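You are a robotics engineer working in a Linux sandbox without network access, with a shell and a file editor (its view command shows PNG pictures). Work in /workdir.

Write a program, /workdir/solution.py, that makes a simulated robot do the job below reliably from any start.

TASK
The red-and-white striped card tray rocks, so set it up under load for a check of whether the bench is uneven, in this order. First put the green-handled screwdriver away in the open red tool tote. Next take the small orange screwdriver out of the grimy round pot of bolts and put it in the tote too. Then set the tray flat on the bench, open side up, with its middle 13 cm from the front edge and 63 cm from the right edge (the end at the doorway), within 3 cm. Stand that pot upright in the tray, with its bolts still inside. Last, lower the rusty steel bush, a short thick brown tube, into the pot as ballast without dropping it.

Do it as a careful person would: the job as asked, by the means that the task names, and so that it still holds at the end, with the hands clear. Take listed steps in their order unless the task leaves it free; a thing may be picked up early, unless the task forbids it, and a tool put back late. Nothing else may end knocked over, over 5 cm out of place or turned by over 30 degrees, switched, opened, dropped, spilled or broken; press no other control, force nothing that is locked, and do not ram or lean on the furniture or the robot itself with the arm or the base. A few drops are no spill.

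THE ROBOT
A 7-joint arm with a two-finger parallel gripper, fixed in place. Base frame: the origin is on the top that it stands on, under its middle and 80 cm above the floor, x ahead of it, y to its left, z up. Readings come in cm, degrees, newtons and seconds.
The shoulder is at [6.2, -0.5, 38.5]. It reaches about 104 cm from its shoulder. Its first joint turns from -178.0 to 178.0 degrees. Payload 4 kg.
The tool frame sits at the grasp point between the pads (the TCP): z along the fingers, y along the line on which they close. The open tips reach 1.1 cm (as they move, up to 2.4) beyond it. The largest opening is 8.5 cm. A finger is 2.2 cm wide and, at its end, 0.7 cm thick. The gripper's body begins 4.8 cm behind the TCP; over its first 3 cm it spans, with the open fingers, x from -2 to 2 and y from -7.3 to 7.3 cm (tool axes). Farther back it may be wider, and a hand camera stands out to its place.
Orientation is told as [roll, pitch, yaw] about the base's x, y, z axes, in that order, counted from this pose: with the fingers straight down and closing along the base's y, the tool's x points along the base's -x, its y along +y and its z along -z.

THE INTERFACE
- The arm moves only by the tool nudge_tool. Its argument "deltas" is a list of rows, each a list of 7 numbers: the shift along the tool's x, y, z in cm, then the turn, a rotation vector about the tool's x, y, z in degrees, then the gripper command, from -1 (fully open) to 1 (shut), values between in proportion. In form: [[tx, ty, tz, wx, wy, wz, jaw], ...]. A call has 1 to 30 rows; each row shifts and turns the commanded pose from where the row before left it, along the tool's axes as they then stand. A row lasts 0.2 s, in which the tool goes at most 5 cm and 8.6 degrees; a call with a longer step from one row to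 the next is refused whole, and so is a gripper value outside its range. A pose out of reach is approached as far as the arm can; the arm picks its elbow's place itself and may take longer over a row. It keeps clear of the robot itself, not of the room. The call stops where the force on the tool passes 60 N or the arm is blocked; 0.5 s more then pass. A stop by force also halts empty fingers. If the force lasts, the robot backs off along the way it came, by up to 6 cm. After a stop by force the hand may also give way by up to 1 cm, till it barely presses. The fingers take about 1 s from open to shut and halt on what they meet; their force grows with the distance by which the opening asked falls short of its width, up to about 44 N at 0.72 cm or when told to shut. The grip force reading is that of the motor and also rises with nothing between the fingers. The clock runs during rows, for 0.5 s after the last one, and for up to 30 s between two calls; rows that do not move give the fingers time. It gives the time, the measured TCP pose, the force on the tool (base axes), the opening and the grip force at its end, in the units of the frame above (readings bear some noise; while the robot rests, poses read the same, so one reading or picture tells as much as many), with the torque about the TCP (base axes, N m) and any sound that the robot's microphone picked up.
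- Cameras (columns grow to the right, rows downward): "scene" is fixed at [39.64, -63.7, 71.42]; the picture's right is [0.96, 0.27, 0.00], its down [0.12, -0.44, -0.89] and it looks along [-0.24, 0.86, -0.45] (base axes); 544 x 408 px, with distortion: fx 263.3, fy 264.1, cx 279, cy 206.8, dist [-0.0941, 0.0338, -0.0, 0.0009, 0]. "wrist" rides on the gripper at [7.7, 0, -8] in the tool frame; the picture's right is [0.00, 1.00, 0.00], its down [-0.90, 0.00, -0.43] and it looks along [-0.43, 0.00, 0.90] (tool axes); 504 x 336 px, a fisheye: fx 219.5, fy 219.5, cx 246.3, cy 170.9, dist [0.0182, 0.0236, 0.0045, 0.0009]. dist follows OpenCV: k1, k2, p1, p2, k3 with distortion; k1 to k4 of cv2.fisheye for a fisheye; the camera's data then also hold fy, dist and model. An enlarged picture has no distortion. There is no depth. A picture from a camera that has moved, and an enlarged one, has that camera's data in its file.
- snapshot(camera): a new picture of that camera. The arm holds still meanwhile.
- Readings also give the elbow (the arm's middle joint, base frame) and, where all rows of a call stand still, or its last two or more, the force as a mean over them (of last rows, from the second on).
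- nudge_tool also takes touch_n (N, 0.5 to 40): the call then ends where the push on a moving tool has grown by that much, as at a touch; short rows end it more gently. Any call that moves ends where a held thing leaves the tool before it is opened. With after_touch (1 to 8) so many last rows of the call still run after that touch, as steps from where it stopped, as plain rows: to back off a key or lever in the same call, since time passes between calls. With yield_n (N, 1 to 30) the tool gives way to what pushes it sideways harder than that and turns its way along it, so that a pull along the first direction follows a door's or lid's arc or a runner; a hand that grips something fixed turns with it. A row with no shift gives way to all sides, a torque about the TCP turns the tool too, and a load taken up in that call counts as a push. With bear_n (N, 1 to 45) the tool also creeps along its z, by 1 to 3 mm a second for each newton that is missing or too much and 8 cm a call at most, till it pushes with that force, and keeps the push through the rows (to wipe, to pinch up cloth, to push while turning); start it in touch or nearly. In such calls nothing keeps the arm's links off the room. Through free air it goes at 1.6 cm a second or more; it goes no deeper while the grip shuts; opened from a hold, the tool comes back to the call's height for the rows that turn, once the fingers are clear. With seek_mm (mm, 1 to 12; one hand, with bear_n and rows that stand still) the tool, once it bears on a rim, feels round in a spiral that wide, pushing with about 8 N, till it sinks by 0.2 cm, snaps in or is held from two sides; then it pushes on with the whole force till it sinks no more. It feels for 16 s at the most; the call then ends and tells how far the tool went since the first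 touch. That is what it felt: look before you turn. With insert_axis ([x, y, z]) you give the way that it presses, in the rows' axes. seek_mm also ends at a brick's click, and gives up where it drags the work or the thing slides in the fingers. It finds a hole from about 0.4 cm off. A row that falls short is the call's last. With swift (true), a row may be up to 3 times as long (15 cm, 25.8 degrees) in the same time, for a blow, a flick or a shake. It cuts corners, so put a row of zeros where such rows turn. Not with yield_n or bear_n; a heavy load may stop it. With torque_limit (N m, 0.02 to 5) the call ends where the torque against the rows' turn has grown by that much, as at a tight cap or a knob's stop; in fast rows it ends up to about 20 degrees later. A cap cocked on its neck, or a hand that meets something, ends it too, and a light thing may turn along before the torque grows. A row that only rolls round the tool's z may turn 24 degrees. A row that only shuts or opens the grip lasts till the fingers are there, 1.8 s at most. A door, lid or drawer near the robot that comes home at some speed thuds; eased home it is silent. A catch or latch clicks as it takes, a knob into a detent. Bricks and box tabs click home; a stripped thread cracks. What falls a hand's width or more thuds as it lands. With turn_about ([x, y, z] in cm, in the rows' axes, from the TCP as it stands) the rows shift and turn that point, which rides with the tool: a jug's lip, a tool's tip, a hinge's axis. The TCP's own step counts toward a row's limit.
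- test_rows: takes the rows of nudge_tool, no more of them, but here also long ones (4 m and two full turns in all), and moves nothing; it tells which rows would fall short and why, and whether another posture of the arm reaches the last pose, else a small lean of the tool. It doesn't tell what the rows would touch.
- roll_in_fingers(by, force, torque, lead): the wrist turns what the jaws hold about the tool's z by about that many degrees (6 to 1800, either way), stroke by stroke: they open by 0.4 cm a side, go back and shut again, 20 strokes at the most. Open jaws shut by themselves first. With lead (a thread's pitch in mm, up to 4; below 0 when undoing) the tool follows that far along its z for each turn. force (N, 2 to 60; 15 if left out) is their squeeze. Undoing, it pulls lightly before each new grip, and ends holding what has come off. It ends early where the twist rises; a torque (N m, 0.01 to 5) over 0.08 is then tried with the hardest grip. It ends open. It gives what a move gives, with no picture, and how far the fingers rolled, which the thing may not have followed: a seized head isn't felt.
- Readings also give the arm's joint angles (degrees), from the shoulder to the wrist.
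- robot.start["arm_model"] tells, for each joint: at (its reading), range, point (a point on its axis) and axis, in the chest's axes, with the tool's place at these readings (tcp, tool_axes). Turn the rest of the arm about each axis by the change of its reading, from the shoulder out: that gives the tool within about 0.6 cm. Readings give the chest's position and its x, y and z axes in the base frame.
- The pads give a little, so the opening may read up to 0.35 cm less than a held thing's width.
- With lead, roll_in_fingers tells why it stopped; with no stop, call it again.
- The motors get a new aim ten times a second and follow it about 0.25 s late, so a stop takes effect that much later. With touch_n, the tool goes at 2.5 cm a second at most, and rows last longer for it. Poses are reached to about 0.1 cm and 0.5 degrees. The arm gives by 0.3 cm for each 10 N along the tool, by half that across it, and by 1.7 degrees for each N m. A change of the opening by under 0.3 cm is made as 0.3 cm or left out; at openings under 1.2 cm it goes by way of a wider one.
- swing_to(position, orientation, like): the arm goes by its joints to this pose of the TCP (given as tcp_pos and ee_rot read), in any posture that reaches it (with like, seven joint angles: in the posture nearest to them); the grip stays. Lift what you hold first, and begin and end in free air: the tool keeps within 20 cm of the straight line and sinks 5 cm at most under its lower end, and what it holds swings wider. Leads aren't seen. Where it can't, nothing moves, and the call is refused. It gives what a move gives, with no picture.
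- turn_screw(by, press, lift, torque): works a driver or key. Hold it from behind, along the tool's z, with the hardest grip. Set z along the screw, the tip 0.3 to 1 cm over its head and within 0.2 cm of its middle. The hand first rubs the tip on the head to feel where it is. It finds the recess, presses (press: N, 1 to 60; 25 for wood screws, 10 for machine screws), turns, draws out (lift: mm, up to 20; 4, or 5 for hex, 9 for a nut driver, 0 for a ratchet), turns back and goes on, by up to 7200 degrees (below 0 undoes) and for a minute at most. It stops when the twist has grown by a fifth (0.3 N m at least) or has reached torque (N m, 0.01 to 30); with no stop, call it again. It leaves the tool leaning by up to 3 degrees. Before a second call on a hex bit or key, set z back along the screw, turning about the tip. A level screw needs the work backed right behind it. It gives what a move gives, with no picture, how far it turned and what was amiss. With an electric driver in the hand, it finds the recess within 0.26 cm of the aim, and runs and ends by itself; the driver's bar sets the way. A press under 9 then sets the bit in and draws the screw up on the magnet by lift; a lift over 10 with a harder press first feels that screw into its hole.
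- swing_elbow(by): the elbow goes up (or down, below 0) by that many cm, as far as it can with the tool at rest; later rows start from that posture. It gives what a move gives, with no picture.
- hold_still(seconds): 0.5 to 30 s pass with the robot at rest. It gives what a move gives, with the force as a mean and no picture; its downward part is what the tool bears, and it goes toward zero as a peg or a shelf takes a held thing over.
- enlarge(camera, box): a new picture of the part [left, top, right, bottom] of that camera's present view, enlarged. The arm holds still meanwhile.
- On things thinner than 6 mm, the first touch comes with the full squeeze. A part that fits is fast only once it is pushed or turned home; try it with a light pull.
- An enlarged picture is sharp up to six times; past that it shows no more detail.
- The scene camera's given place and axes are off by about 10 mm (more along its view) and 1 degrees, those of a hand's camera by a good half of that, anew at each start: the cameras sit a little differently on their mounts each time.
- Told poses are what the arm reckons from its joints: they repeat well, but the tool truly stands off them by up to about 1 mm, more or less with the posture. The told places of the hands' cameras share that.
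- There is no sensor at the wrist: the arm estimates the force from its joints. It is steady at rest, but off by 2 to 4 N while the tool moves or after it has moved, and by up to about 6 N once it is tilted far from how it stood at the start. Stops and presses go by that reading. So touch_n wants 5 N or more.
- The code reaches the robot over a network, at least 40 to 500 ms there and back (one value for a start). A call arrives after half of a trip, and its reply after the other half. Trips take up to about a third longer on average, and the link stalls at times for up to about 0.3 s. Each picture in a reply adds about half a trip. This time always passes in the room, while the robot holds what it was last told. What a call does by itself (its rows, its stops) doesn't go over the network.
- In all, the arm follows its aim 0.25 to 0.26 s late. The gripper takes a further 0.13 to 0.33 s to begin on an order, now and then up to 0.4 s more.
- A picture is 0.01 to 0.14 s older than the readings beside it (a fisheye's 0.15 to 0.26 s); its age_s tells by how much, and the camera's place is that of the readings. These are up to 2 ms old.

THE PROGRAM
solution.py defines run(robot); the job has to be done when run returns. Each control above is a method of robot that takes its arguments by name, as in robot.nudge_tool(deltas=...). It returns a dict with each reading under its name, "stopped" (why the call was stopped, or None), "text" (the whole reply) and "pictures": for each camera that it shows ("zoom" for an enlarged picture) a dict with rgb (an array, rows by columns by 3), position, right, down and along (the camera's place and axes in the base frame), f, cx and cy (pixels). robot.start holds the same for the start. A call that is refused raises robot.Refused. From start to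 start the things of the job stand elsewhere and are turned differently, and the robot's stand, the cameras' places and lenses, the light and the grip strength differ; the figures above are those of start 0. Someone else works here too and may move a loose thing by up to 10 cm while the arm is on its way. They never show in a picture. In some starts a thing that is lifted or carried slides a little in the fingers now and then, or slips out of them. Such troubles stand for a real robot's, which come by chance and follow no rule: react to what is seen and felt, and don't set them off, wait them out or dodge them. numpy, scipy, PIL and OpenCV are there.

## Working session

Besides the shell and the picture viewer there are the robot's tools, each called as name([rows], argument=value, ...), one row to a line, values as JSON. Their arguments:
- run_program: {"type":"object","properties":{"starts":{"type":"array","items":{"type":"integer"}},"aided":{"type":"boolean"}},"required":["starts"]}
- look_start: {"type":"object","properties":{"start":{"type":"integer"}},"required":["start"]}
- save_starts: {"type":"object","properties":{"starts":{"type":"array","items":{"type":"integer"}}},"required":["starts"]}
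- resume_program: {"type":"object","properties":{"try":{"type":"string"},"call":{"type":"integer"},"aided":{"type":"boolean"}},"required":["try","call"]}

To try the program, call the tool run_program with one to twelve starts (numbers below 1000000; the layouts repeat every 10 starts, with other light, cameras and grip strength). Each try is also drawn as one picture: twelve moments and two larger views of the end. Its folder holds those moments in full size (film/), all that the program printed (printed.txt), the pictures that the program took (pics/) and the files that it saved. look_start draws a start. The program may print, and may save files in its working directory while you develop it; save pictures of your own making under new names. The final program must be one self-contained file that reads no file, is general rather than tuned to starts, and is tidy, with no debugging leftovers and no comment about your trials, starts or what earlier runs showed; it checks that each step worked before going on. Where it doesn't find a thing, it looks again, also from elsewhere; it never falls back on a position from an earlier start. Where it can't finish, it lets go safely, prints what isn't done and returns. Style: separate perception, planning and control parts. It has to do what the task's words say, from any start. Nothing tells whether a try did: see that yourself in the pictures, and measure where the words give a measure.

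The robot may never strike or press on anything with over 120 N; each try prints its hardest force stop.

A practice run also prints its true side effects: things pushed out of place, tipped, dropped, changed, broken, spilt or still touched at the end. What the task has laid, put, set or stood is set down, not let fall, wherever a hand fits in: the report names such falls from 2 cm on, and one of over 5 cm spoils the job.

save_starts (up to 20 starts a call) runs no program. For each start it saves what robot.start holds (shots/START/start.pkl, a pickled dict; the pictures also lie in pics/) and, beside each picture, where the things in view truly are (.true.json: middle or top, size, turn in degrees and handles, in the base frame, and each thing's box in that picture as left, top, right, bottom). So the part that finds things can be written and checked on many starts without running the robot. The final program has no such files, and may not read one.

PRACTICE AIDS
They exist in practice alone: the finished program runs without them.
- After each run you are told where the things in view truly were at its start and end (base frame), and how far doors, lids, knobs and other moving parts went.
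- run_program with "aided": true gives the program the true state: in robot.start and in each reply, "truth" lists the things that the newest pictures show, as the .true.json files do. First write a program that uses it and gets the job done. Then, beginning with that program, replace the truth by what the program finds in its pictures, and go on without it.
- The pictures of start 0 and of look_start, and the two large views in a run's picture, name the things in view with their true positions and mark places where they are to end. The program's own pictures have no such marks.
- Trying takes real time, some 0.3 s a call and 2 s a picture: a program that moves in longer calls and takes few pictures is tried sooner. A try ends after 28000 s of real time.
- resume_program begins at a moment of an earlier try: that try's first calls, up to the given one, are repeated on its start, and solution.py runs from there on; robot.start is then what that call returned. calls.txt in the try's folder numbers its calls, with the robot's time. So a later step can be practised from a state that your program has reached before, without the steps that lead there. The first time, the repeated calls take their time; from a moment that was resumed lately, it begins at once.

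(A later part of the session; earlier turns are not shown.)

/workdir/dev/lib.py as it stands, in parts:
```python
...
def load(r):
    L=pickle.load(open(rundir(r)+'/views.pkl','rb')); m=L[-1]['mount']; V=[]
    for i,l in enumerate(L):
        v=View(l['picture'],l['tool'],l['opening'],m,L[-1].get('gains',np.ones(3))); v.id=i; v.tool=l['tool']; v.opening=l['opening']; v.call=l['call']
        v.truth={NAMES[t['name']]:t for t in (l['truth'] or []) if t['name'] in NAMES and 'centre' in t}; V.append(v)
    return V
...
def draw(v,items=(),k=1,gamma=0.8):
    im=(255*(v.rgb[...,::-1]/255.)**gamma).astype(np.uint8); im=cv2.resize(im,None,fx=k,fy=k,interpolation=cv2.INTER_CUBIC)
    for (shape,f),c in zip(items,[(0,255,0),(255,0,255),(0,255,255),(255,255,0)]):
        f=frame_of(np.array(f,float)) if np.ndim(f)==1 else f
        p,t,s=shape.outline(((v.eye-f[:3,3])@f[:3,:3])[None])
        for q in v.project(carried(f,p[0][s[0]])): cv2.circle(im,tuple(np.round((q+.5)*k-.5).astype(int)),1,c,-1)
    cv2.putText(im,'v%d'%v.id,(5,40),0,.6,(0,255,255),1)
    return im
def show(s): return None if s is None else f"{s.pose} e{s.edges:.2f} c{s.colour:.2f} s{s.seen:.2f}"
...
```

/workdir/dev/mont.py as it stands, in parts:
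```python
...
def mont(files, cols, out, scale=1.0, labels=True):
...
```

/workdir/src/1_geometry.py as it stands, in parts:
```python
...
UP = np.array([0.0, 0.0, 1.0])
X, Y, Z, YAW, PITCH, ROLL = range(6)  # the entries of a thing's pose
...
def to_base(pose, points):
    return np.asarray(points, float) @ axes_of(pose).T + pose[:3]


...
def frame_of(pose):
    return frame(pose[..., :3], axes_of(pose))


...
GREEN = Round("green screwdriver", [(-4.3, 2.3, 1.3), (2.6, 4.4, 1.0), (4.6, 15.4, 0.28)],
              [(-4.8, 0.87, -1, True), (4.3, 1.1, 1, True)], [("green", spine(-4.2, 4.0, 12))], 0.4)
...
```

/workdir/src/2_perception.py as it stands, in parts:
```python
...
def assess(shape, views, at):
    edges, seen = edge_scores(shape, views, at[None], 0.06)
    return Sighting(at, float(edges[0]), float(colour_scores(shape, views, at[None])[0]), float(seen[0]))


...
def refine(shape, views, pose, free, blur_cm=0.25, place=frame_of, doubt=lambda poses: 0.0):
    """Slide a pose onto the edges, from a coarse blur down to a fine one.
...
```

```bash
cd /workdir && awk '/INJECT DROP green/{f=1} f' runs/029_start1/log.txt | cut -c1-200 | grep -v "find_tote\|LOCATE\|tote_path" | awk '/^   #/{c++; last=$0; next} {if(last) print last; last=""; print}' | head -110
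```

```text
TEXT INJECT DROP green screwdriver 5 [47.83  2.27  9.43]
      truth in hand [-0.76 -4.33 10.44] at [53.1, 8.0, 1.2] tilt 90
   #51 nudge 2  t90.5 p[47.78, 2.27, 9.39] r[-1.4, -33.5, 83.0] F[2.2, -0.4, 2.2] w0.0/32.2 q [52, -15, 112, -44, 32, -36]  
      truth in hand [-1.65  0.53 10.55] at [53.1, 8.0, 1.2] tilt 90
   #52 nudge 3  t91.7 p[51.6, 1.27, 9.37] r[-3.0, -31.3, 77.6] F[1.4, -1.1, 0.7] w0.0/31.7 q [52, -14, 110, -47, 29, -40]  
      truth in hand [ 0.18  0.71 13.61] at [53.1, 8.0, 1.2] tilt 90
   #53 nudge 3  t92.8 p[51.6, 1.24, 12.94] r[-3.0, -31.3, 77.5] F[1.5, -0.2, -0.1] w0.0/31.8 q [46, -12, 110, -45, 33, -44]  
!! SETBACK in check_grip: the green screwdriver slipped out of the fingers
RECOVER ()
   #66 swing 0  t115.2 p[44.37, 11.24, 17.83] r[-4.6, 25.2, 138.2] F[0.0, -1.7, 0.5] w8.52/0.1 q [30, 18, 129, 54, 17, -125]  
 find_screwdriver green screwdriver v[12, 13] [52.24  2.78  1.79 82.72 92.2   0.  ] e0.76 c0.75 s1.00 ERR [-0.17  0.18  0.38] tyaw 83.0 ttilt 90/92 0.7s
PUT_AWAY (green screwdriver)
 transfer (green screwdriver) -> (Grasp([52.43  4.32  3.13] z[-0.   -0.04 -1.  ] x[-0.13 -0.99  0.04] c0.8), F([47.02 -2.9   2.65] z[-0.  1. -0.])) 1.0s
TAKE_HOLD (green screwdriver, Grasp([52.43  4.32  3.13] z[-0.   -0.04 -1.  ] x[-0.13 -0.99  0.04] c0.8))
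   #71 nudge 10 10 t126.3 p[52.44, 4.51, 7.66] r[-0.1, 2.3, 82.7] F[1.3, -0.5, 0.6] w4.4/0.0 q [49, -4, 102, 11, 30, -114]  
 find_again green screwdriver v[14] [52.29  2.87  1.79 82.72 92.2   0.  ] e0.72 c0.94 s1.00 ERR [-0.12  0.27  0.38] tyaw 83.0 ttilt 90/92 0.2s
 glance (green screwdriver) -> 0.10 0.2s
   #75 nudge 2  t131.6 p[52.57, 4.41, 3.15] r[0.0, 2.3, 82.7] F[1.5, -0.7, 0.4] w2.75/39.6 q [55, -4, 101, 13, 25, -115]  
      truth in hand [-3.72  0.02  1.8 ] at [52.9, 8.0, 2.4] tilt 90
   #76 nudge 3  t132.7 p[52.46, 4.38, 4.35] r[0.0, 2.3, 82.7] F[1.0, -0.9, -1.7] w2.75/40.4 q [53, -4, 102, 12, 26, -115]  
CARRY (F([47.02 -2.9   2.65] z[-0.  1. -0.]))
   #80 nudge 3  t137.5 p[47.06, -1.31, 9.99] r[-0.1, 0.1, 90.0] F[0.3, -0.4, -0.4] w2.75/39.9 q [43, -9, 114, 15, 25, -102]  
SET_DOWN (F([47.02 -2.9   2.65] z[-0.  1. -0.]))
   #85 nudge 11 6 t144.6 p[47.14, -1.44, 5.21] r[-0.1, 0.0, 90.3] F[0.5, -0.5, 3.0] w2.75/39.7 q [49, -6, 114, 16, 18, -102] stopped in row 4: the force on the tool  
 lower (F([47.02 -2.9   2.65] z[-0.  1. -0.])) -> 1.21 0.0s
!! SETBACK in set_down: something is in the way of the green screwdriver
RECOVER ()
   #88 nudge 10 15 t149.3 p[47.06, -1.45, 9.84] r[0.4, -0.6, 89.7] F[0.8, 0.4, -2.4] w2.75/39.8 q [43, -9, 113, 13, 25, -100]  
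CARRY (F([52.29  2.87  1.79] z[ 0.13  0.99 -0.04]))
   #91 nudge 3  t152.7 p[52.48, 4.39, 9.87] r[0.2, 2.4, 82.9] F[-0.8, -1.8, -1.4] w2.75/39.7 q [47, -4, 102, 9, 33, -112]  
SET_DOWN (F([52.29  2.87  1.79] z[ 0.13  0.99 -0.04]))
   #95 nudge 9 6 t159.8 p[52.54, 4.43, 3.21] r[0.1, 2.0, 82.5] F[1.0, 0.0, 2.9] w2.75/40.2 q [55, -3, 101, 10, 25, -113] stopped in row 9: the force on the tool  
 lower (F([52.29  2.87  1.79] z[ 0.13  0.99 -0.04])) -> 0.08 0.0s
LET_GO ()
   #112 swing 0  t189.0 p[44.32, 11.77, 18.45] r[-6.7, 24.2, 137.5] F[1.0, -1.4, -0.3] w8.52/0.1 q [29, 23, 130, 49, 14, -120]  
 find_screwdriver green screwdriver v[17, 18] [52.07  2.77  2.03 81.71 92.87  0.  ] e0.76 c0.80 s1.00 ERR [-0.15  0.16  0.56] tyaw 82.0 ttilt 90/93 0.6s
PUT_AWAY (green screwdriver)
 transfer (green screwdriver) -> (Grasp([52.29  4.33  3.35] z[-0.01 -0.05 -1.  ] x[ 0.14  0.99 -0.05] c0.8), F([47.02 -2.9   2.65] z[-0.  1. -0.])) 0.8s
TAKE_HOLD (green screwdriver, Grasp([52.29  4.33  3.35] z[-0.01 -0.05 -1.  ] x[ 0.14  0.99 -0.05] c0.8))
   #118 nudge 9 10 t204.2 p[52.32, 4.55, 7.78] r[0.1, -2.7, -98.1] F[0.2, -0.1, 2.1] w4.4/0.0 q [49, -10, 102, 19, 31, 58]  
 find_again green screwdriver v[19] [52.17  2.94  2.03 81.71 92.87  0.  ] e0.68 c0.66 s0.98 ERR [-0.05  0.33  0.56] tyaw 82.0 ttilt 90/93 0.1s
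 glance (green screwdriver) -> 0.20 0.1s
   #122 nudge 2  t209.6 p[52.46, 4.53, 3.81] r[0.0, -3.0, -98.4] F[-1.1, 0.1, 6.0] w2.36/39.6 q [54, -8, 101, 20, 27, 56]  
      truth in hand [ 3.61 -0.13  3.46] at [52.9, 8.0, 1.2] tilt 90
   #123 nudge 3  t210.7 p[52.51, 4.6, 4.84] r[0.1, -3.0, -98.6] F[1.0, 0.8, 3.7] w0.0/30.1 q [53, -8, 101, 20, 28, 56]  
CARRY (F([47.02 -2.9   2.65] z[-0.  1. -0.]))
      truth in hand [3.87 0.05 5.83] at [52.9, 8.0, 1.2] tilt 90
   #124 nudge 4  t211.6 p[52.33, 4.5, 7.23] r[-0.1, -3.1, -98.6] F[1.3, 0.1, -1.6] w0.0/32.3 q [50, -9, 102, 20, 31, 57] stopped in row 3: the held thing left th 
      TEXT stopped in row 3: the held thing left the tool; the commanded pose is now the measured one
!! SETBACK in carry: the arm stopped on its way (stopped in row 3: the held thing left the tool; the commanded pose is now the measured one)
RECOVER ()
!! SETBACK in check_grip: the green screwdriver slipped out of the fingers
   #138 swing 0  t235.2 p[49.4, 2.87, 20.03] r[15.1, -0.9, -57.2] F[0.0, -1.4, 1.6] w8.52/0.1 q [28, -14, 119, -2, 21, 126]  
 find_screwdriver green screwdriver v[22, 23] [51.9   2.9   2.03 82.05 88.88  0.  ] e0.63 c0.72 s1.00 ERR [-0.24  0.29  0.94] tyaw 82.0 ttilt 90/89 0.6s
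 find_tray card tray v[22, 23] [42.55 -0.61  0.   90.1   0.    0.  ] e0.84 c0.71 s1.00 ERR [ 0.15  0.09 -0.05] tyaw 90.0 ttilt 0/0 0.7s
PUT_AWAY (green screwdriver)
 transfer (green screwdriver) -> (Grasp([52.4   6.44  3.33] z[ 0.    0.02 -1.  ] x[-0.14 -0.99 -0.02] c0.9), F([43.02 -1.9   2.65] z[-0.  1.  0.])) 1.6s
TAKE_HOLD (green screwdriver, Grasp([52.4   6.44  3.33] z[ 0.    0.02 -1.  ] x[-0.14 -0.99 -0.02] c0.9))
   #145 nudge 10 10 t255.8 p[52.32, 6.34, 7.83] r[0.3, -1.0, 82.0] F[-1.0, -0.1, 1.0] w3.84/0.1 q [50, 18, 103, -28, 32, -80]  
 find_again green screwdriver v[24] [52.1   2.7   2.03 82.05 88.88  0.  ] e0.73 c0.92 s1.00 ERR [-0.04  0.09  0.94] tyaw 82.0 ttilt 90/89 0.1s
 glance (green screwdriver) -> 0.28 0.2s
   #148 nudge 10 10 t259.7 p[52.65, 6.27, 3.34] r[-0.1, -1.3, 82.0] F[0.0, -0.6, 1.4] w3.84/0.1 q [55, 15, 102, -31, 27, -78]  
      truth green screwdriver: [52.9, 8.0, 1.2] -> [53.0, 8.0, 1.2] yaw 82.0 tilt 94
   #149 nudge 2  t261.2 p[52.73, 6.26, 3.54] r[-0.2, -1.3, 82.0] F[0.3, -0.8, 3.7] w2.64/39.4 q [55, 15, 102, -31, 27, -78]  
      truth in hand [-1.74 -0.08  2.38] at [53.0, 8.0, 2.2] tilt 99
   #150 nudge 3  t262.4 p[52.67, 6.24, 4.54] r[-0.1, -1.3, 82.0] F[0.1, -0.7, -1.4] w2.57/39.5 q [53, 16, 103, -30, 28, -78]  
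CARRY (F([43.02 -1.9   2.65] z[-0.  1.  0.]))
   #158 nudge 2  t270.7 p[43.01, 1.67, 9.23] r[-0.1, -0.2, 90.1] F[1.2, -0.5, -1.8] w2.57/39.4 q [41, 13, 122, -27, 19, -66]  
SET_DOWN (F([43.02 -1.9   2.65] z[-0.  1.  0.]))
   #160 nudge 1  t272.5 p[43.03, 1.68, 9.2] r[-0.1, -0.2, 90.1] F[1.4, -0.2, -1.9] w2.57/40.1 q [41, 13, 122, -27, 19, -66]  
      truth in hand [-1.7   0.02  3.35] at [43.1, 3.3, 2.0] tilt 91
   #161 nudge 10 10 t275.4 p[43.12, 1.61, 5.35] r[0.0, 0.1, 90.0] F[-1.8, -2.6, 12.5] w1.45/39.7 q [47, 9, 122, -29, 13, -64] stopped in row 10: the force on the tool 
      truth in hand [-1.6   1.83  3.19] at [41.3, 3.2, 2.1] tilt 90
   #163 nudge 13 6 t278.3 p[43.07, 1.65, 5.03] r[0.0, 0.2, 90.0] F[-0.9, -0.9, 1.8] w0.0/28.6 q [48, 8, 122, -29, 13, -64] stopped in row 6: the force on the tool  
!! SETBACK in check_grip: the green screwdriver slipped out of the fingers
RECOVER ()
   #178 swing 0  t304.3 p[37.2, 6.73, 19.14] r[-5.0, 16.3, 128.3] F[1.3, -0.7, 0.9] w8.52/0.0 q [21, 18, 138, 32, 16, -106]  
 find_screwdriver green screwdriver v[27, 28] [41.71 -2.12  2.17 95.18 87.82  0.  ] e0.82 c0.60 s1.00 ERR [-0.08  0.11  0.28] tyaw 95.0 ttilt 90/88 0.6s
PUT_AWAY (green screwdriver)
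TAKE_HOLD (green screwdriver, Grasp([41.77 -2.79  3.17] z[-0.05  0.56 -0.83] x[ 0.07 -0.82 -0.56] c0.0))
   #184 nudge 10 10 t317.0 p[42.0, -5.3, 6.88] r[-0.2, -34.1, 95.1] F[1.7, -0.5, 1.7] w4.44/0.1 q [56, -14, 108, -24, 40, -32]  
 find_again green screwdriver v[29] [41.69 -2.29  2.17 95.18 87.82  0.  ] e0.65 c1.00 s1.00 ERR [-0.1  -0.06  0.28] tyaw 95.0 ttilt 90/88 0.2s
 glance (green screwdriver) -> 0.17 0.2s
   #188 nudge 2  t322.2 p[41.76, -2.97, 3.23] r[0.4, -34.4, 95.3] F[1.0, -0.7, 3.3] w2.75/40.3 q [62, -15, 108, -26, 35, -31]  
      truth in hand [-4.41  0.05  4.34] at [41.1, 3.1, 3.3] tilt 90
   #189 nudge 3  t323.4 p[41.74, -2.96, 4.4] r[0.3, -34.3, 95.3] F[1.2, -0.5, -0.3] w2.75/39.9 q [60, -15, 109, -26, 36, -32]  
CARRY (F([83.53 -7.53 16.44] z[ 0.9   0.39 -0.2 ]))
   #202 swing 0  t342.4 p[82.94, -7.54, 25.93] r[-18.4, -18.5, 32.9] F[1.5, -0.6, -0.5] w2.75/40.1 q [54, 18, 54, -14, 48, -139]  
 find_again tool tote v[30] [88.    1.16  0.    0.42  0.    0.  ] e0.89 c0.48 s0.58 ERR [-0.    0.16 -0.  ] tyaw 0.0 ttilt 0/0 0.3s
!! SETBACK in glance: the tool tote isn't where it was
RECOVER ()
CARRY (F([41.69 -2.29  2.17] z[-0.09  1.    0.04]))
   #210 swing 0  t355.2 p[41.75, -3.04, 23.78] r[0.2, -34.1, 95.3] F[3.4, -0.4, 2.3] w2.75/39.4 q [35, -20, 108, -21, 59, -46]  
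SET_DOWN (F([41.69 -2.29  2.17] z[-0.09  1.    0.04]))
   #215 nudge 9 6 t368.5 p[41.88, -3.04, 3.22] r[-0.3, -34.3, 95.3] F[0.9, -0.3, 3.5] w2.75/40.2 q [62, -18, 108, -23, 33, -34] stopped in row 9: the force on the tool  
 lower (F([41.69 -2.29  2.17] z[-0.09  1.    0.04])) -> 0.08 0.0s
LET_GO ()
   #230 nudge 10  t394.0 p[36.28, 6.37, 20.6] r[-7.0, 13.6, 117.6] F[0.6, -0.8, -0.3] w8.52/0.0 q [17, 21, 138, 21, 19, -103]  
 find_screwdriver green screwdriver v[33, 34] [41.71 -2.25  2.39 95.27 88.96  0.  ] e0.81 c0.71 s1.00 ERR [-0.09  0.07  0.39] tyaw 95.0 ttilt 90/89 0.9s
PUT_AWAY (green screwdriver)
TAKE_HOLD (green screwdriver, Grasp([41.75 -2.68  3.51] z[-0.03  0.36 -0.93] x[ 0.09 -0.93 -0.36] c1.5))
   #235 nudge 10 10 t417.7 p[41.98, -4.21, 7.77] r[0.2, -20.9, 95.2] F[2.0, -0.7, 1.8] w4.4/0.0 q [50, -17, 115, -12, 27, -52]  
 find_again green screwdriver v[35] [41.73 -2.41  2.39 95.27 88.96  0.  ] e0.76 c1.00 s1.00 ERR [-0.07 -0.09  0.39] tyaw 95.0 ttilt 90/89 0.2s
 glance (green screwdriver) -> 0.16 0.2s
   #239 nudge 2  t423.3 p[41.73, -2.91, 3.47] r[-0.2, -20.7, 95.6] F[1.2, -1.0, 2.2] w2.75/39.5 q [56, -17, 116, -12, 19, -51]  
      truth in hand [-4.99  0.04  3.37] at [41.1, 3.0, 3.3] tilt 90
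   #240 nudge 3  t424.4 p[41.71, -2.83, 4.69] r[-0.1, -20.7, 95.6] F[2.0, -1.4, -1.2] w2.75/39.9 q [54, -17, 116, -12, 21, -51]  
CARRY (F([77.44 10.26 16.3 ] z[ 0.87 -0.48 -0.01]))
   #253 swing 0  t441.9 p[76.86, 10.1, 20.75] r[21.3, -18.0, -35.9] F[1.0, -0.4, 0.0] w2.75/39.9 q [56, 48, 78, -66, 45, -176]  
 find_again tool tote v[36] [88.03  1.11  0.    0.29  0.    0.  ] e0.77 c0.99 s0.48 ERR [0.03 0.11 0.  ] tyaw 0.0 ttilt 0/0 0.3s
```

```bash
cd /workdir && cat > dev/t7.py <<'E'
exec(open('/workdir/dev/lib.py').read().split("if __name__")[0])
V=load('029_start1'); ims=[]
for ids,est in (((22,23),[51.9,2.9,2.03,82.05,88.88,0]),((17,18),[52.07,2.77,2.03,81.71,92.87,0])):
    tr=np.r_[52.9,8.0,1.2,82,92,0]; tr[:3]=to_base(tr,-5.45*UP)
    for i in ids: ims.append(draw(V[i],[(GREEN,est),(GREEN,tr)],1)); print(V[i].eye, V[i].rgb.shape)
    vs=[V[i] for i in ids]; print(show(assess(GREEN,vs,frame_of(np.array(est)))),show(refine(GREEN,vs,tr,[X,Y,Z,YAW,PITCH],0.1)))
mont(ims,2,'view/a.png',1,False)
E
python3 dev/t7.py; tail -32 runs/029_start6/log.txt | cut -c1-200
```

```text
[61.95  5.46 27.69] (504, 504, 3)
[43.47  8.3  27.72] (504, 504, 3)
[51.9   2.9   2.03 82.05 88.88  0.  ] e0.63 c0.72 s1.00 [51.92  2.83  1.92 80.85 92.07  0.  ] e0.68 c0.76 s1.00
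[61.98  5.61 28.11] (504, 504, 3)
[46.33  8.52 28.86] (504, 504, 3)
[52.07  2.77  2.03 81.71 92.87  0.  ] e0.76 c0.80 s1.00 [52.06  2.78  1.99 81.67 92.6   0.  ] e0.76 c0.79 s1.00
   #320 nudge 6 15 t678.5 p[79.72, 9.81, 17.38] r[24.0, -19.3, -38.1] F[-2.2, -0.5, -1.8] w1.52/25.6 q [73, 75, 76, -96, 62, -170]  
   #321 nudge 1 15 t679.5 p[79.9, 9.63, 17.88] r[24.0, -18.8, -38.6] F[-2.6, 0.2, -1.6] w1.52/25.7 q [73, 75, 74, -95, 63, -172]  
   #322 nudge 20 15 t683.0 p[79.77, 9.68, 23.89] r[23.5, -19.0, -37.9] F[-0.8, 0.3, -1.7] w1.52/25.7 q [68, 78, 72, -89, 67, -176]  
!! SETBACK in withdraw: the arm stopped on its way (out of reach)
   #324 nudge 8 15 t685.5 p[79.73, 9.71, 24.37] r[23.9, -19.3, -38.1] F[-2.3, -0.8, -1.1] w1.52/26.2 q [67, 76, 72, -88, 65, -175]  
!! SETBACK in withdraw: the arm stopped on its way (out of reach)
SET_DOWN (F([80.84  9.99  0.69] z[ 0.84 -0.54  0.  ]))
   #326 nudge 3  t688.1 p[79.72, 9.67, 24.36] r[23.8, -18.7, -37.6] F[-1.5, 1.1, -0.6] w1.52/25.5 q [67, 76, 72, -88, 66, -175]  
!! SETBACK in set_down: the arm stopped on its way (out of reach)
LOCATE (tool tote)
   #327 nudge 16  t689.3 p[79.7, 9.85, 24.47] r[23.8, -18.8, -37.6] F[-1.6, -0.7, -0.6] w1.52/25.5 q [68, 78, 72, -90, 68, -175]  
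!! SETBACK in locate: the arm stopped on its way (out of reach)
RECOVER ()
   #329 nudge 7 15 t691.9 p[79.7, 9.81, 25.25] r[24.4, -19.2, -37.8] F[-1.1, 0.3, -1.6] w1.52/25.8 q [66, 76, 72, -88, 66, -175]  
!! SETBACK in withdraw: the arm stopped on its way (out of reach)
   #331 nudge 5 15 t695.1 p[79.6, 9.92, 26.28] r[24.4, -19.2, -37.8] F[-0.5, 0.4, -1.5] w1.52/25.9 q [65, 77, 72, -87, 67, -176]  
!! SETBACK in withdraw: the arm stopped on its way (out of reach)
SET_DOWN (F([80.7  10.24  0.69] z[ 0.85 -0.53  0.  ]))
   #333 nudge 3  t697.7 p[79.54, 10.01, 26.26] r[24.3, -18.8, -37.3] F[-1.2, -0.3, 0.2] w1.52/26.0 q [67, 80, 72, -90, 70, -176]  
!! SETBACK in set_down: the arm stopped on its way (out of reach)
LOCATE (tool tote)
   #334 nudge 16  t699.0 p[79.33, 10.14, 26.63] r[25.4, -19.1, -38.1] F[-0.8, -0.3, -0.6] w1.52/25.4 q [69, 85, 73, -94, 73, -175]  
!! SETBACK in locate: the arm stopped on its way (out of reach)
RECOVER ()
   #336 nudge 3 15 t701.6 p[79.38, 10.05, 26.93] r[24.9, -19.2, -37.9] F[-0.9, -0.7, -1.3] w1.52/25.8 q [65, 78, 72, -87, 67, -175]  
!! SETBACK in withdraw: the arm stopped on its way (out of reach)
   #338 nudge 2 15 t703.8 p[79.45, 9.99, 27.02] r[24.9, -19.2, -37.9] F[-0.3, -1.0, -0.6] w1.52/26.0 q [66, 79, 72, -88, 68, -176]  
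!! SETBACK in withdraw: the arm stopped on its way (out of reach)
SET_DOWN (F([80.55 10.31  0.69] z[ 0.85 -0.53  0.  ]))
   #340 nudge 3  t706.6 p[79.36, 9.93, 26.94] r[24.8, -18.6, -37.8] F[-0.6, -1.2, 0.0] w1.52/25.9 q [65, 79, 72, -88, 69, -176]  
!! SETBACK in set_down: the arm stopped on its way (out of reach)
real 1012 cpu 93
```

View /workdir/view/a.png

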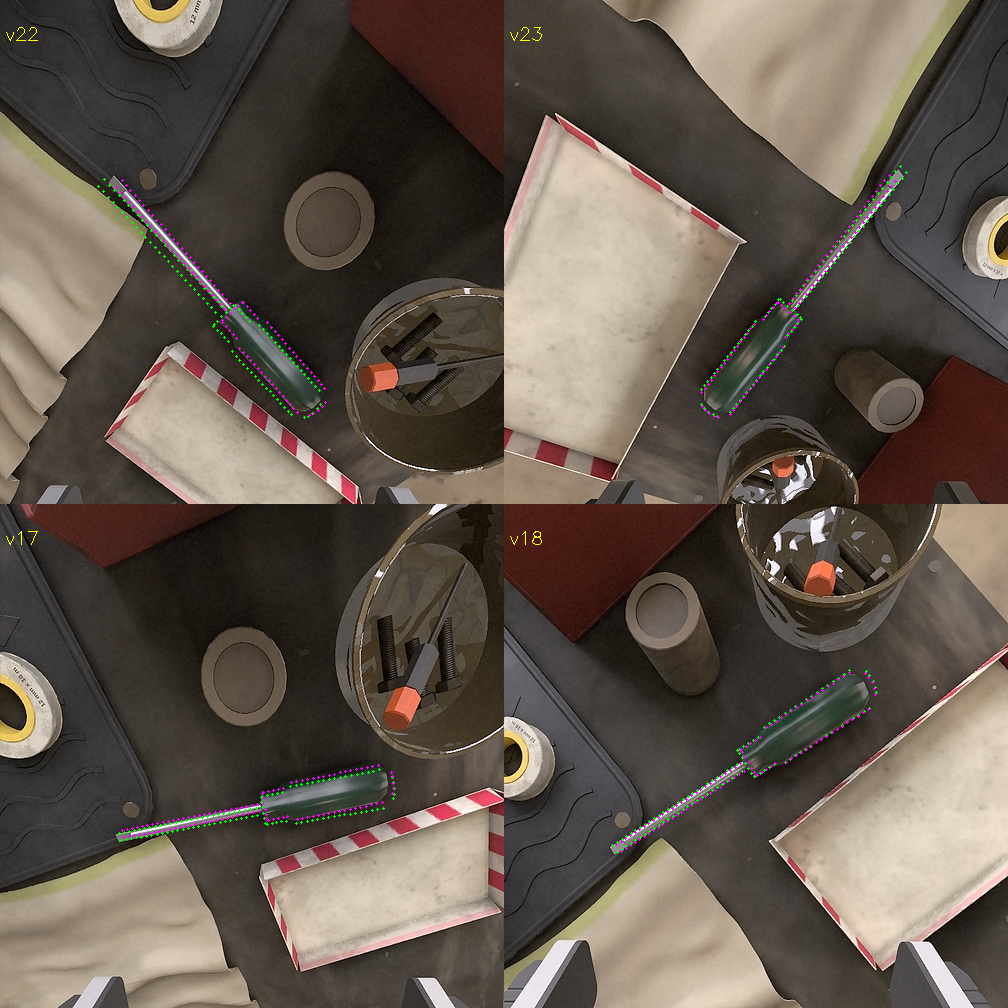

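```bash
cd /workdir && awk '/INJECT DROP green/{f=1} f' runs/029_start4/log.txt | cut -c1-190 | grep -v "find_tote\|LOCATE\|tote_path\|^   #\|None\|SEARCH" | head -90; grep -h "find_again tool tote\| find_tote" runs/0[12]*/log.txt | grep -o " c[0-9.]* " | sort | uniq -c | head -12
```

```text
TEXT INJECT DROP green screwdriver 3 [21.53 28.9   9.25]
      truth in hand [-1.41 -0.45  9.16] at [16.6, 32.9, 2.4] tilt 30
      truth in hand [ 0.9  -1.31 12.68] at [16.6, 32.9, 2.4] tilt 30
!! SETBACK in check_grip: the green screwdriver slipped out of the fingers
RECOVER ()
 find_screwdriver green screwdriver v[11, 12] [ 20.48  29.5    2.34 140.07  87.15   0.  ] e0.75 c0.47 s1.00 ERR [-0.3   0.09  0.21] tyaw 140.0 ttilt 30/87 0.7s
 find_screwdriver green screwdriver v[13, 14] [ 20.39  29.55   2.26 139.91  97.12   0.  ] e0.74 c0.94 s1.00 ERR [-0.35  0.13 -0.81] tyaw 140.0 ttilt 30/97 0.7s
 find_screwdriver green screwdriver v[15, 16] [ 20.63  29.23   2.79 139.01  91.02   0.  ] e0.68 c0.77 s1.00 ERR [-0.08 -0.1   0.29] tyaw 140.0 ttilt 30/91 0.6s
PUT_AWAY (green screwdriver)
TAKE_HOLD (green screwdriver, Grasp([21.17 28.76  4.87] z[-0.25  0.21 -0.95] x[ 0.71 -0.62 -0.33] c3.5))
 find_again green screwdriver v[17] [ 21.01  28.9    2.79 139.01  91.02   0.  ] e0.67 c1.00 s1.00 ERR [ 0.3  -0.43  0.29] tyaw 140.0 ttilt 30/91 0.2s
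 glance (green screwdriver) -> 0.50 0.2s
      truth in hand [-5.08 -0.51  5.64] at [16.9, 33.2, 2.4] tilt 30
      TEXT stopped in row 3: the held thing left the tool; the commanded pose is now the measured one
!! SETBACK in put_away: the arm stopped on its way (stopped in row 3: the held thing left the tool; the commanded pose is now the measured one)
RECOVER ()
!! SETBACK in check_grip: the green screwdriver slipped out of the fingers
 find_screwdriver green screwdriver v[20, 21] [ 20.91  29.92   3.07 142.38  90.66   0.  ] e0.70 c0.94 s1.00 ERR [-0.3   0.05  0.6 ] tyaw 143.0 ttilt 30/91 0.6s
PUT_AWAY (green screwdriver)
TAKE_HOLD (green screwdriver, Grasp([21.41 29.54  4.09] z[-0.41  0.32 -0.85] x[ 0.68 -0.52 -0.52] c0.0))
 find_again green screwdriver v[22] [ 21.01  29.76   3.07 142.38  90.66   0.  ] e0.45 c1.00 s1.00 ERR [-0.2  -0.11  0.6 ] tyaw 143.0 ttilt 30/91 0.1s
 glance (green screwdriver) -> 0.19 0.2s
      truth green screwdriver: [16.8, 33.1, 2.4] -> [16.8, 33.2, 2.8] yaw 141.0 tilt 4
      truth striped card tray: [21.7, 24.8, 1.1] -> [21.8, 24.0, 1.1] yaw 141.0 tilt 1
      truth in hand [-4.5  -0.11  4.35] at [16.7, 33.2, 3.9] tilt 4
      truth striped card tray: [21.8, 24.0, 1.1] -> [21.8, 24.1, 2.2] yaw 142.0 tilt 0
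CARRY (F([64.4  53.49 16.44] z[ 0.33  0.92 -0.21]))
      truth striped card tray: [21.8, 24.1, 2.2] -> [21.8, 24.1, 6.2] yaw 142.0 tilt 0
      truth striped card tray: [21.9, 24.1, 6.3] -> [22.4, 24.5, 6.2] yaw 141.0 tilt 1
      truth striped card tray: [22.4, 24.5, 6.2] -> [22.3, 24.5, 10.2] yaw 141.0 tilt 1
      truth striped card tray: [22.3, 24.5, 10.1] -> [30.4, 29.7, 10.6] yaw 125.0 tilt 5
      truth striped card tray: [30.4, 29.7, 10.6] -> [39.1, 35.6, 11.5] yaw 109.0 tilt 10
      truth striped card tray: [39.1, 35.6, 11.5] -> [39.2, 35.6, 21.5] yaw 109.0 tilt 10
      truth striped card tray: [39.2, 35.6, 21.5] -> [46.1, 40.5, 22.0] yaw 96.0 tilt 14
      truth striped card tray: [46.1, 40.5, 22.0] -> [53.1, 45.6, 22.0] yaw 82.0 tilt 17
      truth striped card tray: [53.1, 45.6, 22.0] -> [53.2, 45.6, 22.7] yaw 82.0 tilt 17
      truth striped card tray: [53.2, 45.6, 22.6] -> [56.4, 47.9, 22.6] yaw 76.0 tilt 19
      truth striped card tray: [56.5, 47.9, 22.7] -> [59.8, 50.3, 22.5] yaw 70.0 tilt 20
 find_again tool tote v[23] [54.03 71.27  0.   17.08  0.    0.  ] e0.44 c0.08 s0.52 ERR [-7.47  8.37  0.  ] tyaw 45.0 ttilt 0/0 0.2s
!! SETBACK in glance: the tool tote isn't where it was
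RECOVER ()
CARRY (F([21.01 29.76  3.07] z[-0.79  0.61 -0.01]))
      truth striped card tray: [59.8, 50.3, 22.5] -> [40.7, 36.8, 22.1] yaw 106.0 tilt 10
      truth striped card tray: [40.7, 36.8, 22.1] -> [21.8, 24.1, 20.5] yaw 142.0 tilt 1
SET_DOWN (F([21.01 29.76  3.07] z[-0.79  0.61 -0.01]))
      truth striped card tray: [21.8, 24.0, 20.5] -> [21.8, 24.0, 5.6] yaw 142.0 tilt 1
      truth striped card tray: [21.8, 24.0, 5.6] -> [21.9, 24.0, 1.6] yaw 142.0 tilt 1
      truth striped card tray: [21.9, 24.0, 1.6] -> [21.9, 24.1, 1.1] yaw 142.0 tilt 0
 lower (F([21.01 29.76  3.07] z[-0.79  0.61 -0.01])) -> 0.10 0.0s
LET_GO ()
      truth green screwdriver: [16.7, 33.1, 2.8] -> [16.7, 33.1, 2.4] yaw 142.0 tilt 4
 find_screwdriver green screwdriver v[26, 27] [ 20.8   29.71   2.07 141.68  85.56   0.  ] e0.82 c1.00 s1.00 ERR [-0.16 -0.02  0.09] tyaw 142.0 ttilt 4/86 0.6s
 find_tray card tray v[26, 27] [ 21.89  24.01   0.   141.79   0.     0.  ] e0.78 c0.56 s1.00 ERR [-0.01 -0.09 -0.05] tyaw 142.0 ttilt 0/0 0.7s
PUT_AWAY (green screwdriver)
TAKE_HOLD (green screwdriver, Grasp([21.45 29.19  3.19] z[-0.47  0.37 -0.8 ] x[ 0.63 -0.5  -0.59] c0.4))
 find_again green screwdriver v[28] [ 20.4   29.85   2.07 141.68  85.56   0.  ] e0.50 c1.00 s1.00 ERR [-0.56  0.12  0.09] tyaw 142.0 ttilt 4/86 0.2s
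 glance (green screwdriver) -> 0.42 0.2s
      truth green screwdriver: [16.7, 33.1, 2.4] -> [16.5, 32.8, 2.4] yaw 142.0 tilt 4
      truth striped card tray: [21.9, 24.1, 1.1] -> [21.7, 23.8, 1.1] yaw 142.0 tilt 0
      truth in hand [-4.24  0.07  4.04] at [16.4, 32.8, 3.6] tilt 4
      truth striped card tray: [21.7, 23.8, 1.1] -> [21.5, 23.9, 2.3] yaw 142.0 tilt 0
CARRY (F([64.46 53.57 16.26] z[ 0.33  0.92 -0.21]))
      truth striped card tray: [21.5, 23.9, 2.3] -> [21.5, 23.8, 7.1] yaw 142.0 tilt 0
      truth striped card tray: [21.5, 23.8, 7.1] -> [23.4, 25.1, 7.1] yaw 139.0 tilt 1
      truth striped card tray: [23.4, 25.1, 7.1] -> [25.7, 26.6, 7.1] yaw 134.0 tilt 3
      truth striped card tray: [25.7, 26.6, 7.1] -> [25.8, 26.5, 11.5] yaw 134.0 tilt 3
      truth striped card tray: [25.8, 26.5, 11.5] -> [32.4, 31.0, 11.8] yaw 122.0 tilt 7
      truth striped card tray: [32.4, 31.0, 11.8] -> [39.1, 35.6, 12.3] yaw 108.0 tilt 11
      truth striped card tray: [39.1, 35.6, 12.3] -> [39.1, 35.6, 22.6] yaw 108.0 tilt 11
      truth striped card tray: [39.1, 35.6, 22.6] -> [46.0, 40.7, 23.3] yaw 95.0 tilt 16
      truth striped card tray: [46.0, 40.6, 23.3] -> [53.5, 46.1, 23.8] yaw 81.0 tilt 20
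      truth striped card tray: [53.5, 46.0, 23.8] -> [53.6, 46.0, 24.1] yaw 80.0 tilt 20
      truth striped card tray: [53.5, 46.0, 24.1] -> [56.1, 48.0, 24.3] yaw 75.0 tilt 21
      truth striped card tray: [56.1, 48.0, 24.3] -> [59.3, 50.3, 24.2] yaw 69.0 tilt 23
 find_again tool tote v[29] [49.44 63.91  0.   45.7   0.    0.  ] e0.35 c0.18 s0.49 ERR [-12.06   1.01   0.  ] tyaw 45.0 ttilt 0/0 0.2s
!! SETBACK in glance: the tool tote isn't where it was
RECOVER ()
CARRY (F([20.4  29.85  2.07] z[-0.78  0.62  0.08]))
      truth striped card tray: [59.3, 50.3, 24.2] -> [40.1, 36.3, 22.9] yaw 106.0 tilt 12
      truth striped card tray: [40.1, 36.3, 22.9] -> [21.5, 23.8, 22.2] yaw 142.0 tilt 1
SET_DOWN (F([20.4  29.85  2.07] z[-0.78  0.62  0.08]))
      truth striped card tray: [21.5, 23.9, 22.3] -> [21.4, 24.0, 7.4] yaw 142.0 tilt 0
      truth striped card tray: [21.4, 24.0, 7.4] -> [21.4, 24.0, 1.9] yaw 142.0 tilt 0
      truth striped card tray: [21.4, 24.0, 1.9] -> [21.6, 24.0, 1.1] yaw 142.0 tilt 0
 lower (F([20.4  29.85  2.07] z[-0.78  0.62  0.08])) -> -0.07 0.0s
LET_GO ()
 find_screwdriver green screwdriver v[32, 33] [ 20.54  29.59   2.15 141.9   85.77   0.  ] e0.82 c1.00 s1.00 ERR [-0.24  0.05  0.15] tyaw 142.0 ttilt 4/86 0.6s
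PUT_AWAY (green screwdriver)
 transfer (green screwdriver) -> (Grasp([21.13 28.7   3.65] z[ 0.07  0.21 -0.98] x[ 0.78 -0.62 -0.07] c2.0), F([34.46 27.34  2.65] z[-0.71  0.71  0.  ])) 4.4s
TAKE_HOLD (green screwdriver, Grasp([21.13 28.7   3.65] z[ 0.07  0.21 -0.98] x[ 0.78 -0.62 -0.07] c2.0))
      1  c0.08 
      1  c0.18 
      1  c0.48 
      1  c0.49 
      3  c0.51 
      1  c0.53 
      2  c0.54 
      1  c0.55 
      1  c0.56 
      2  c0.57 
      6  c0.58 
      2  c0.59 
```

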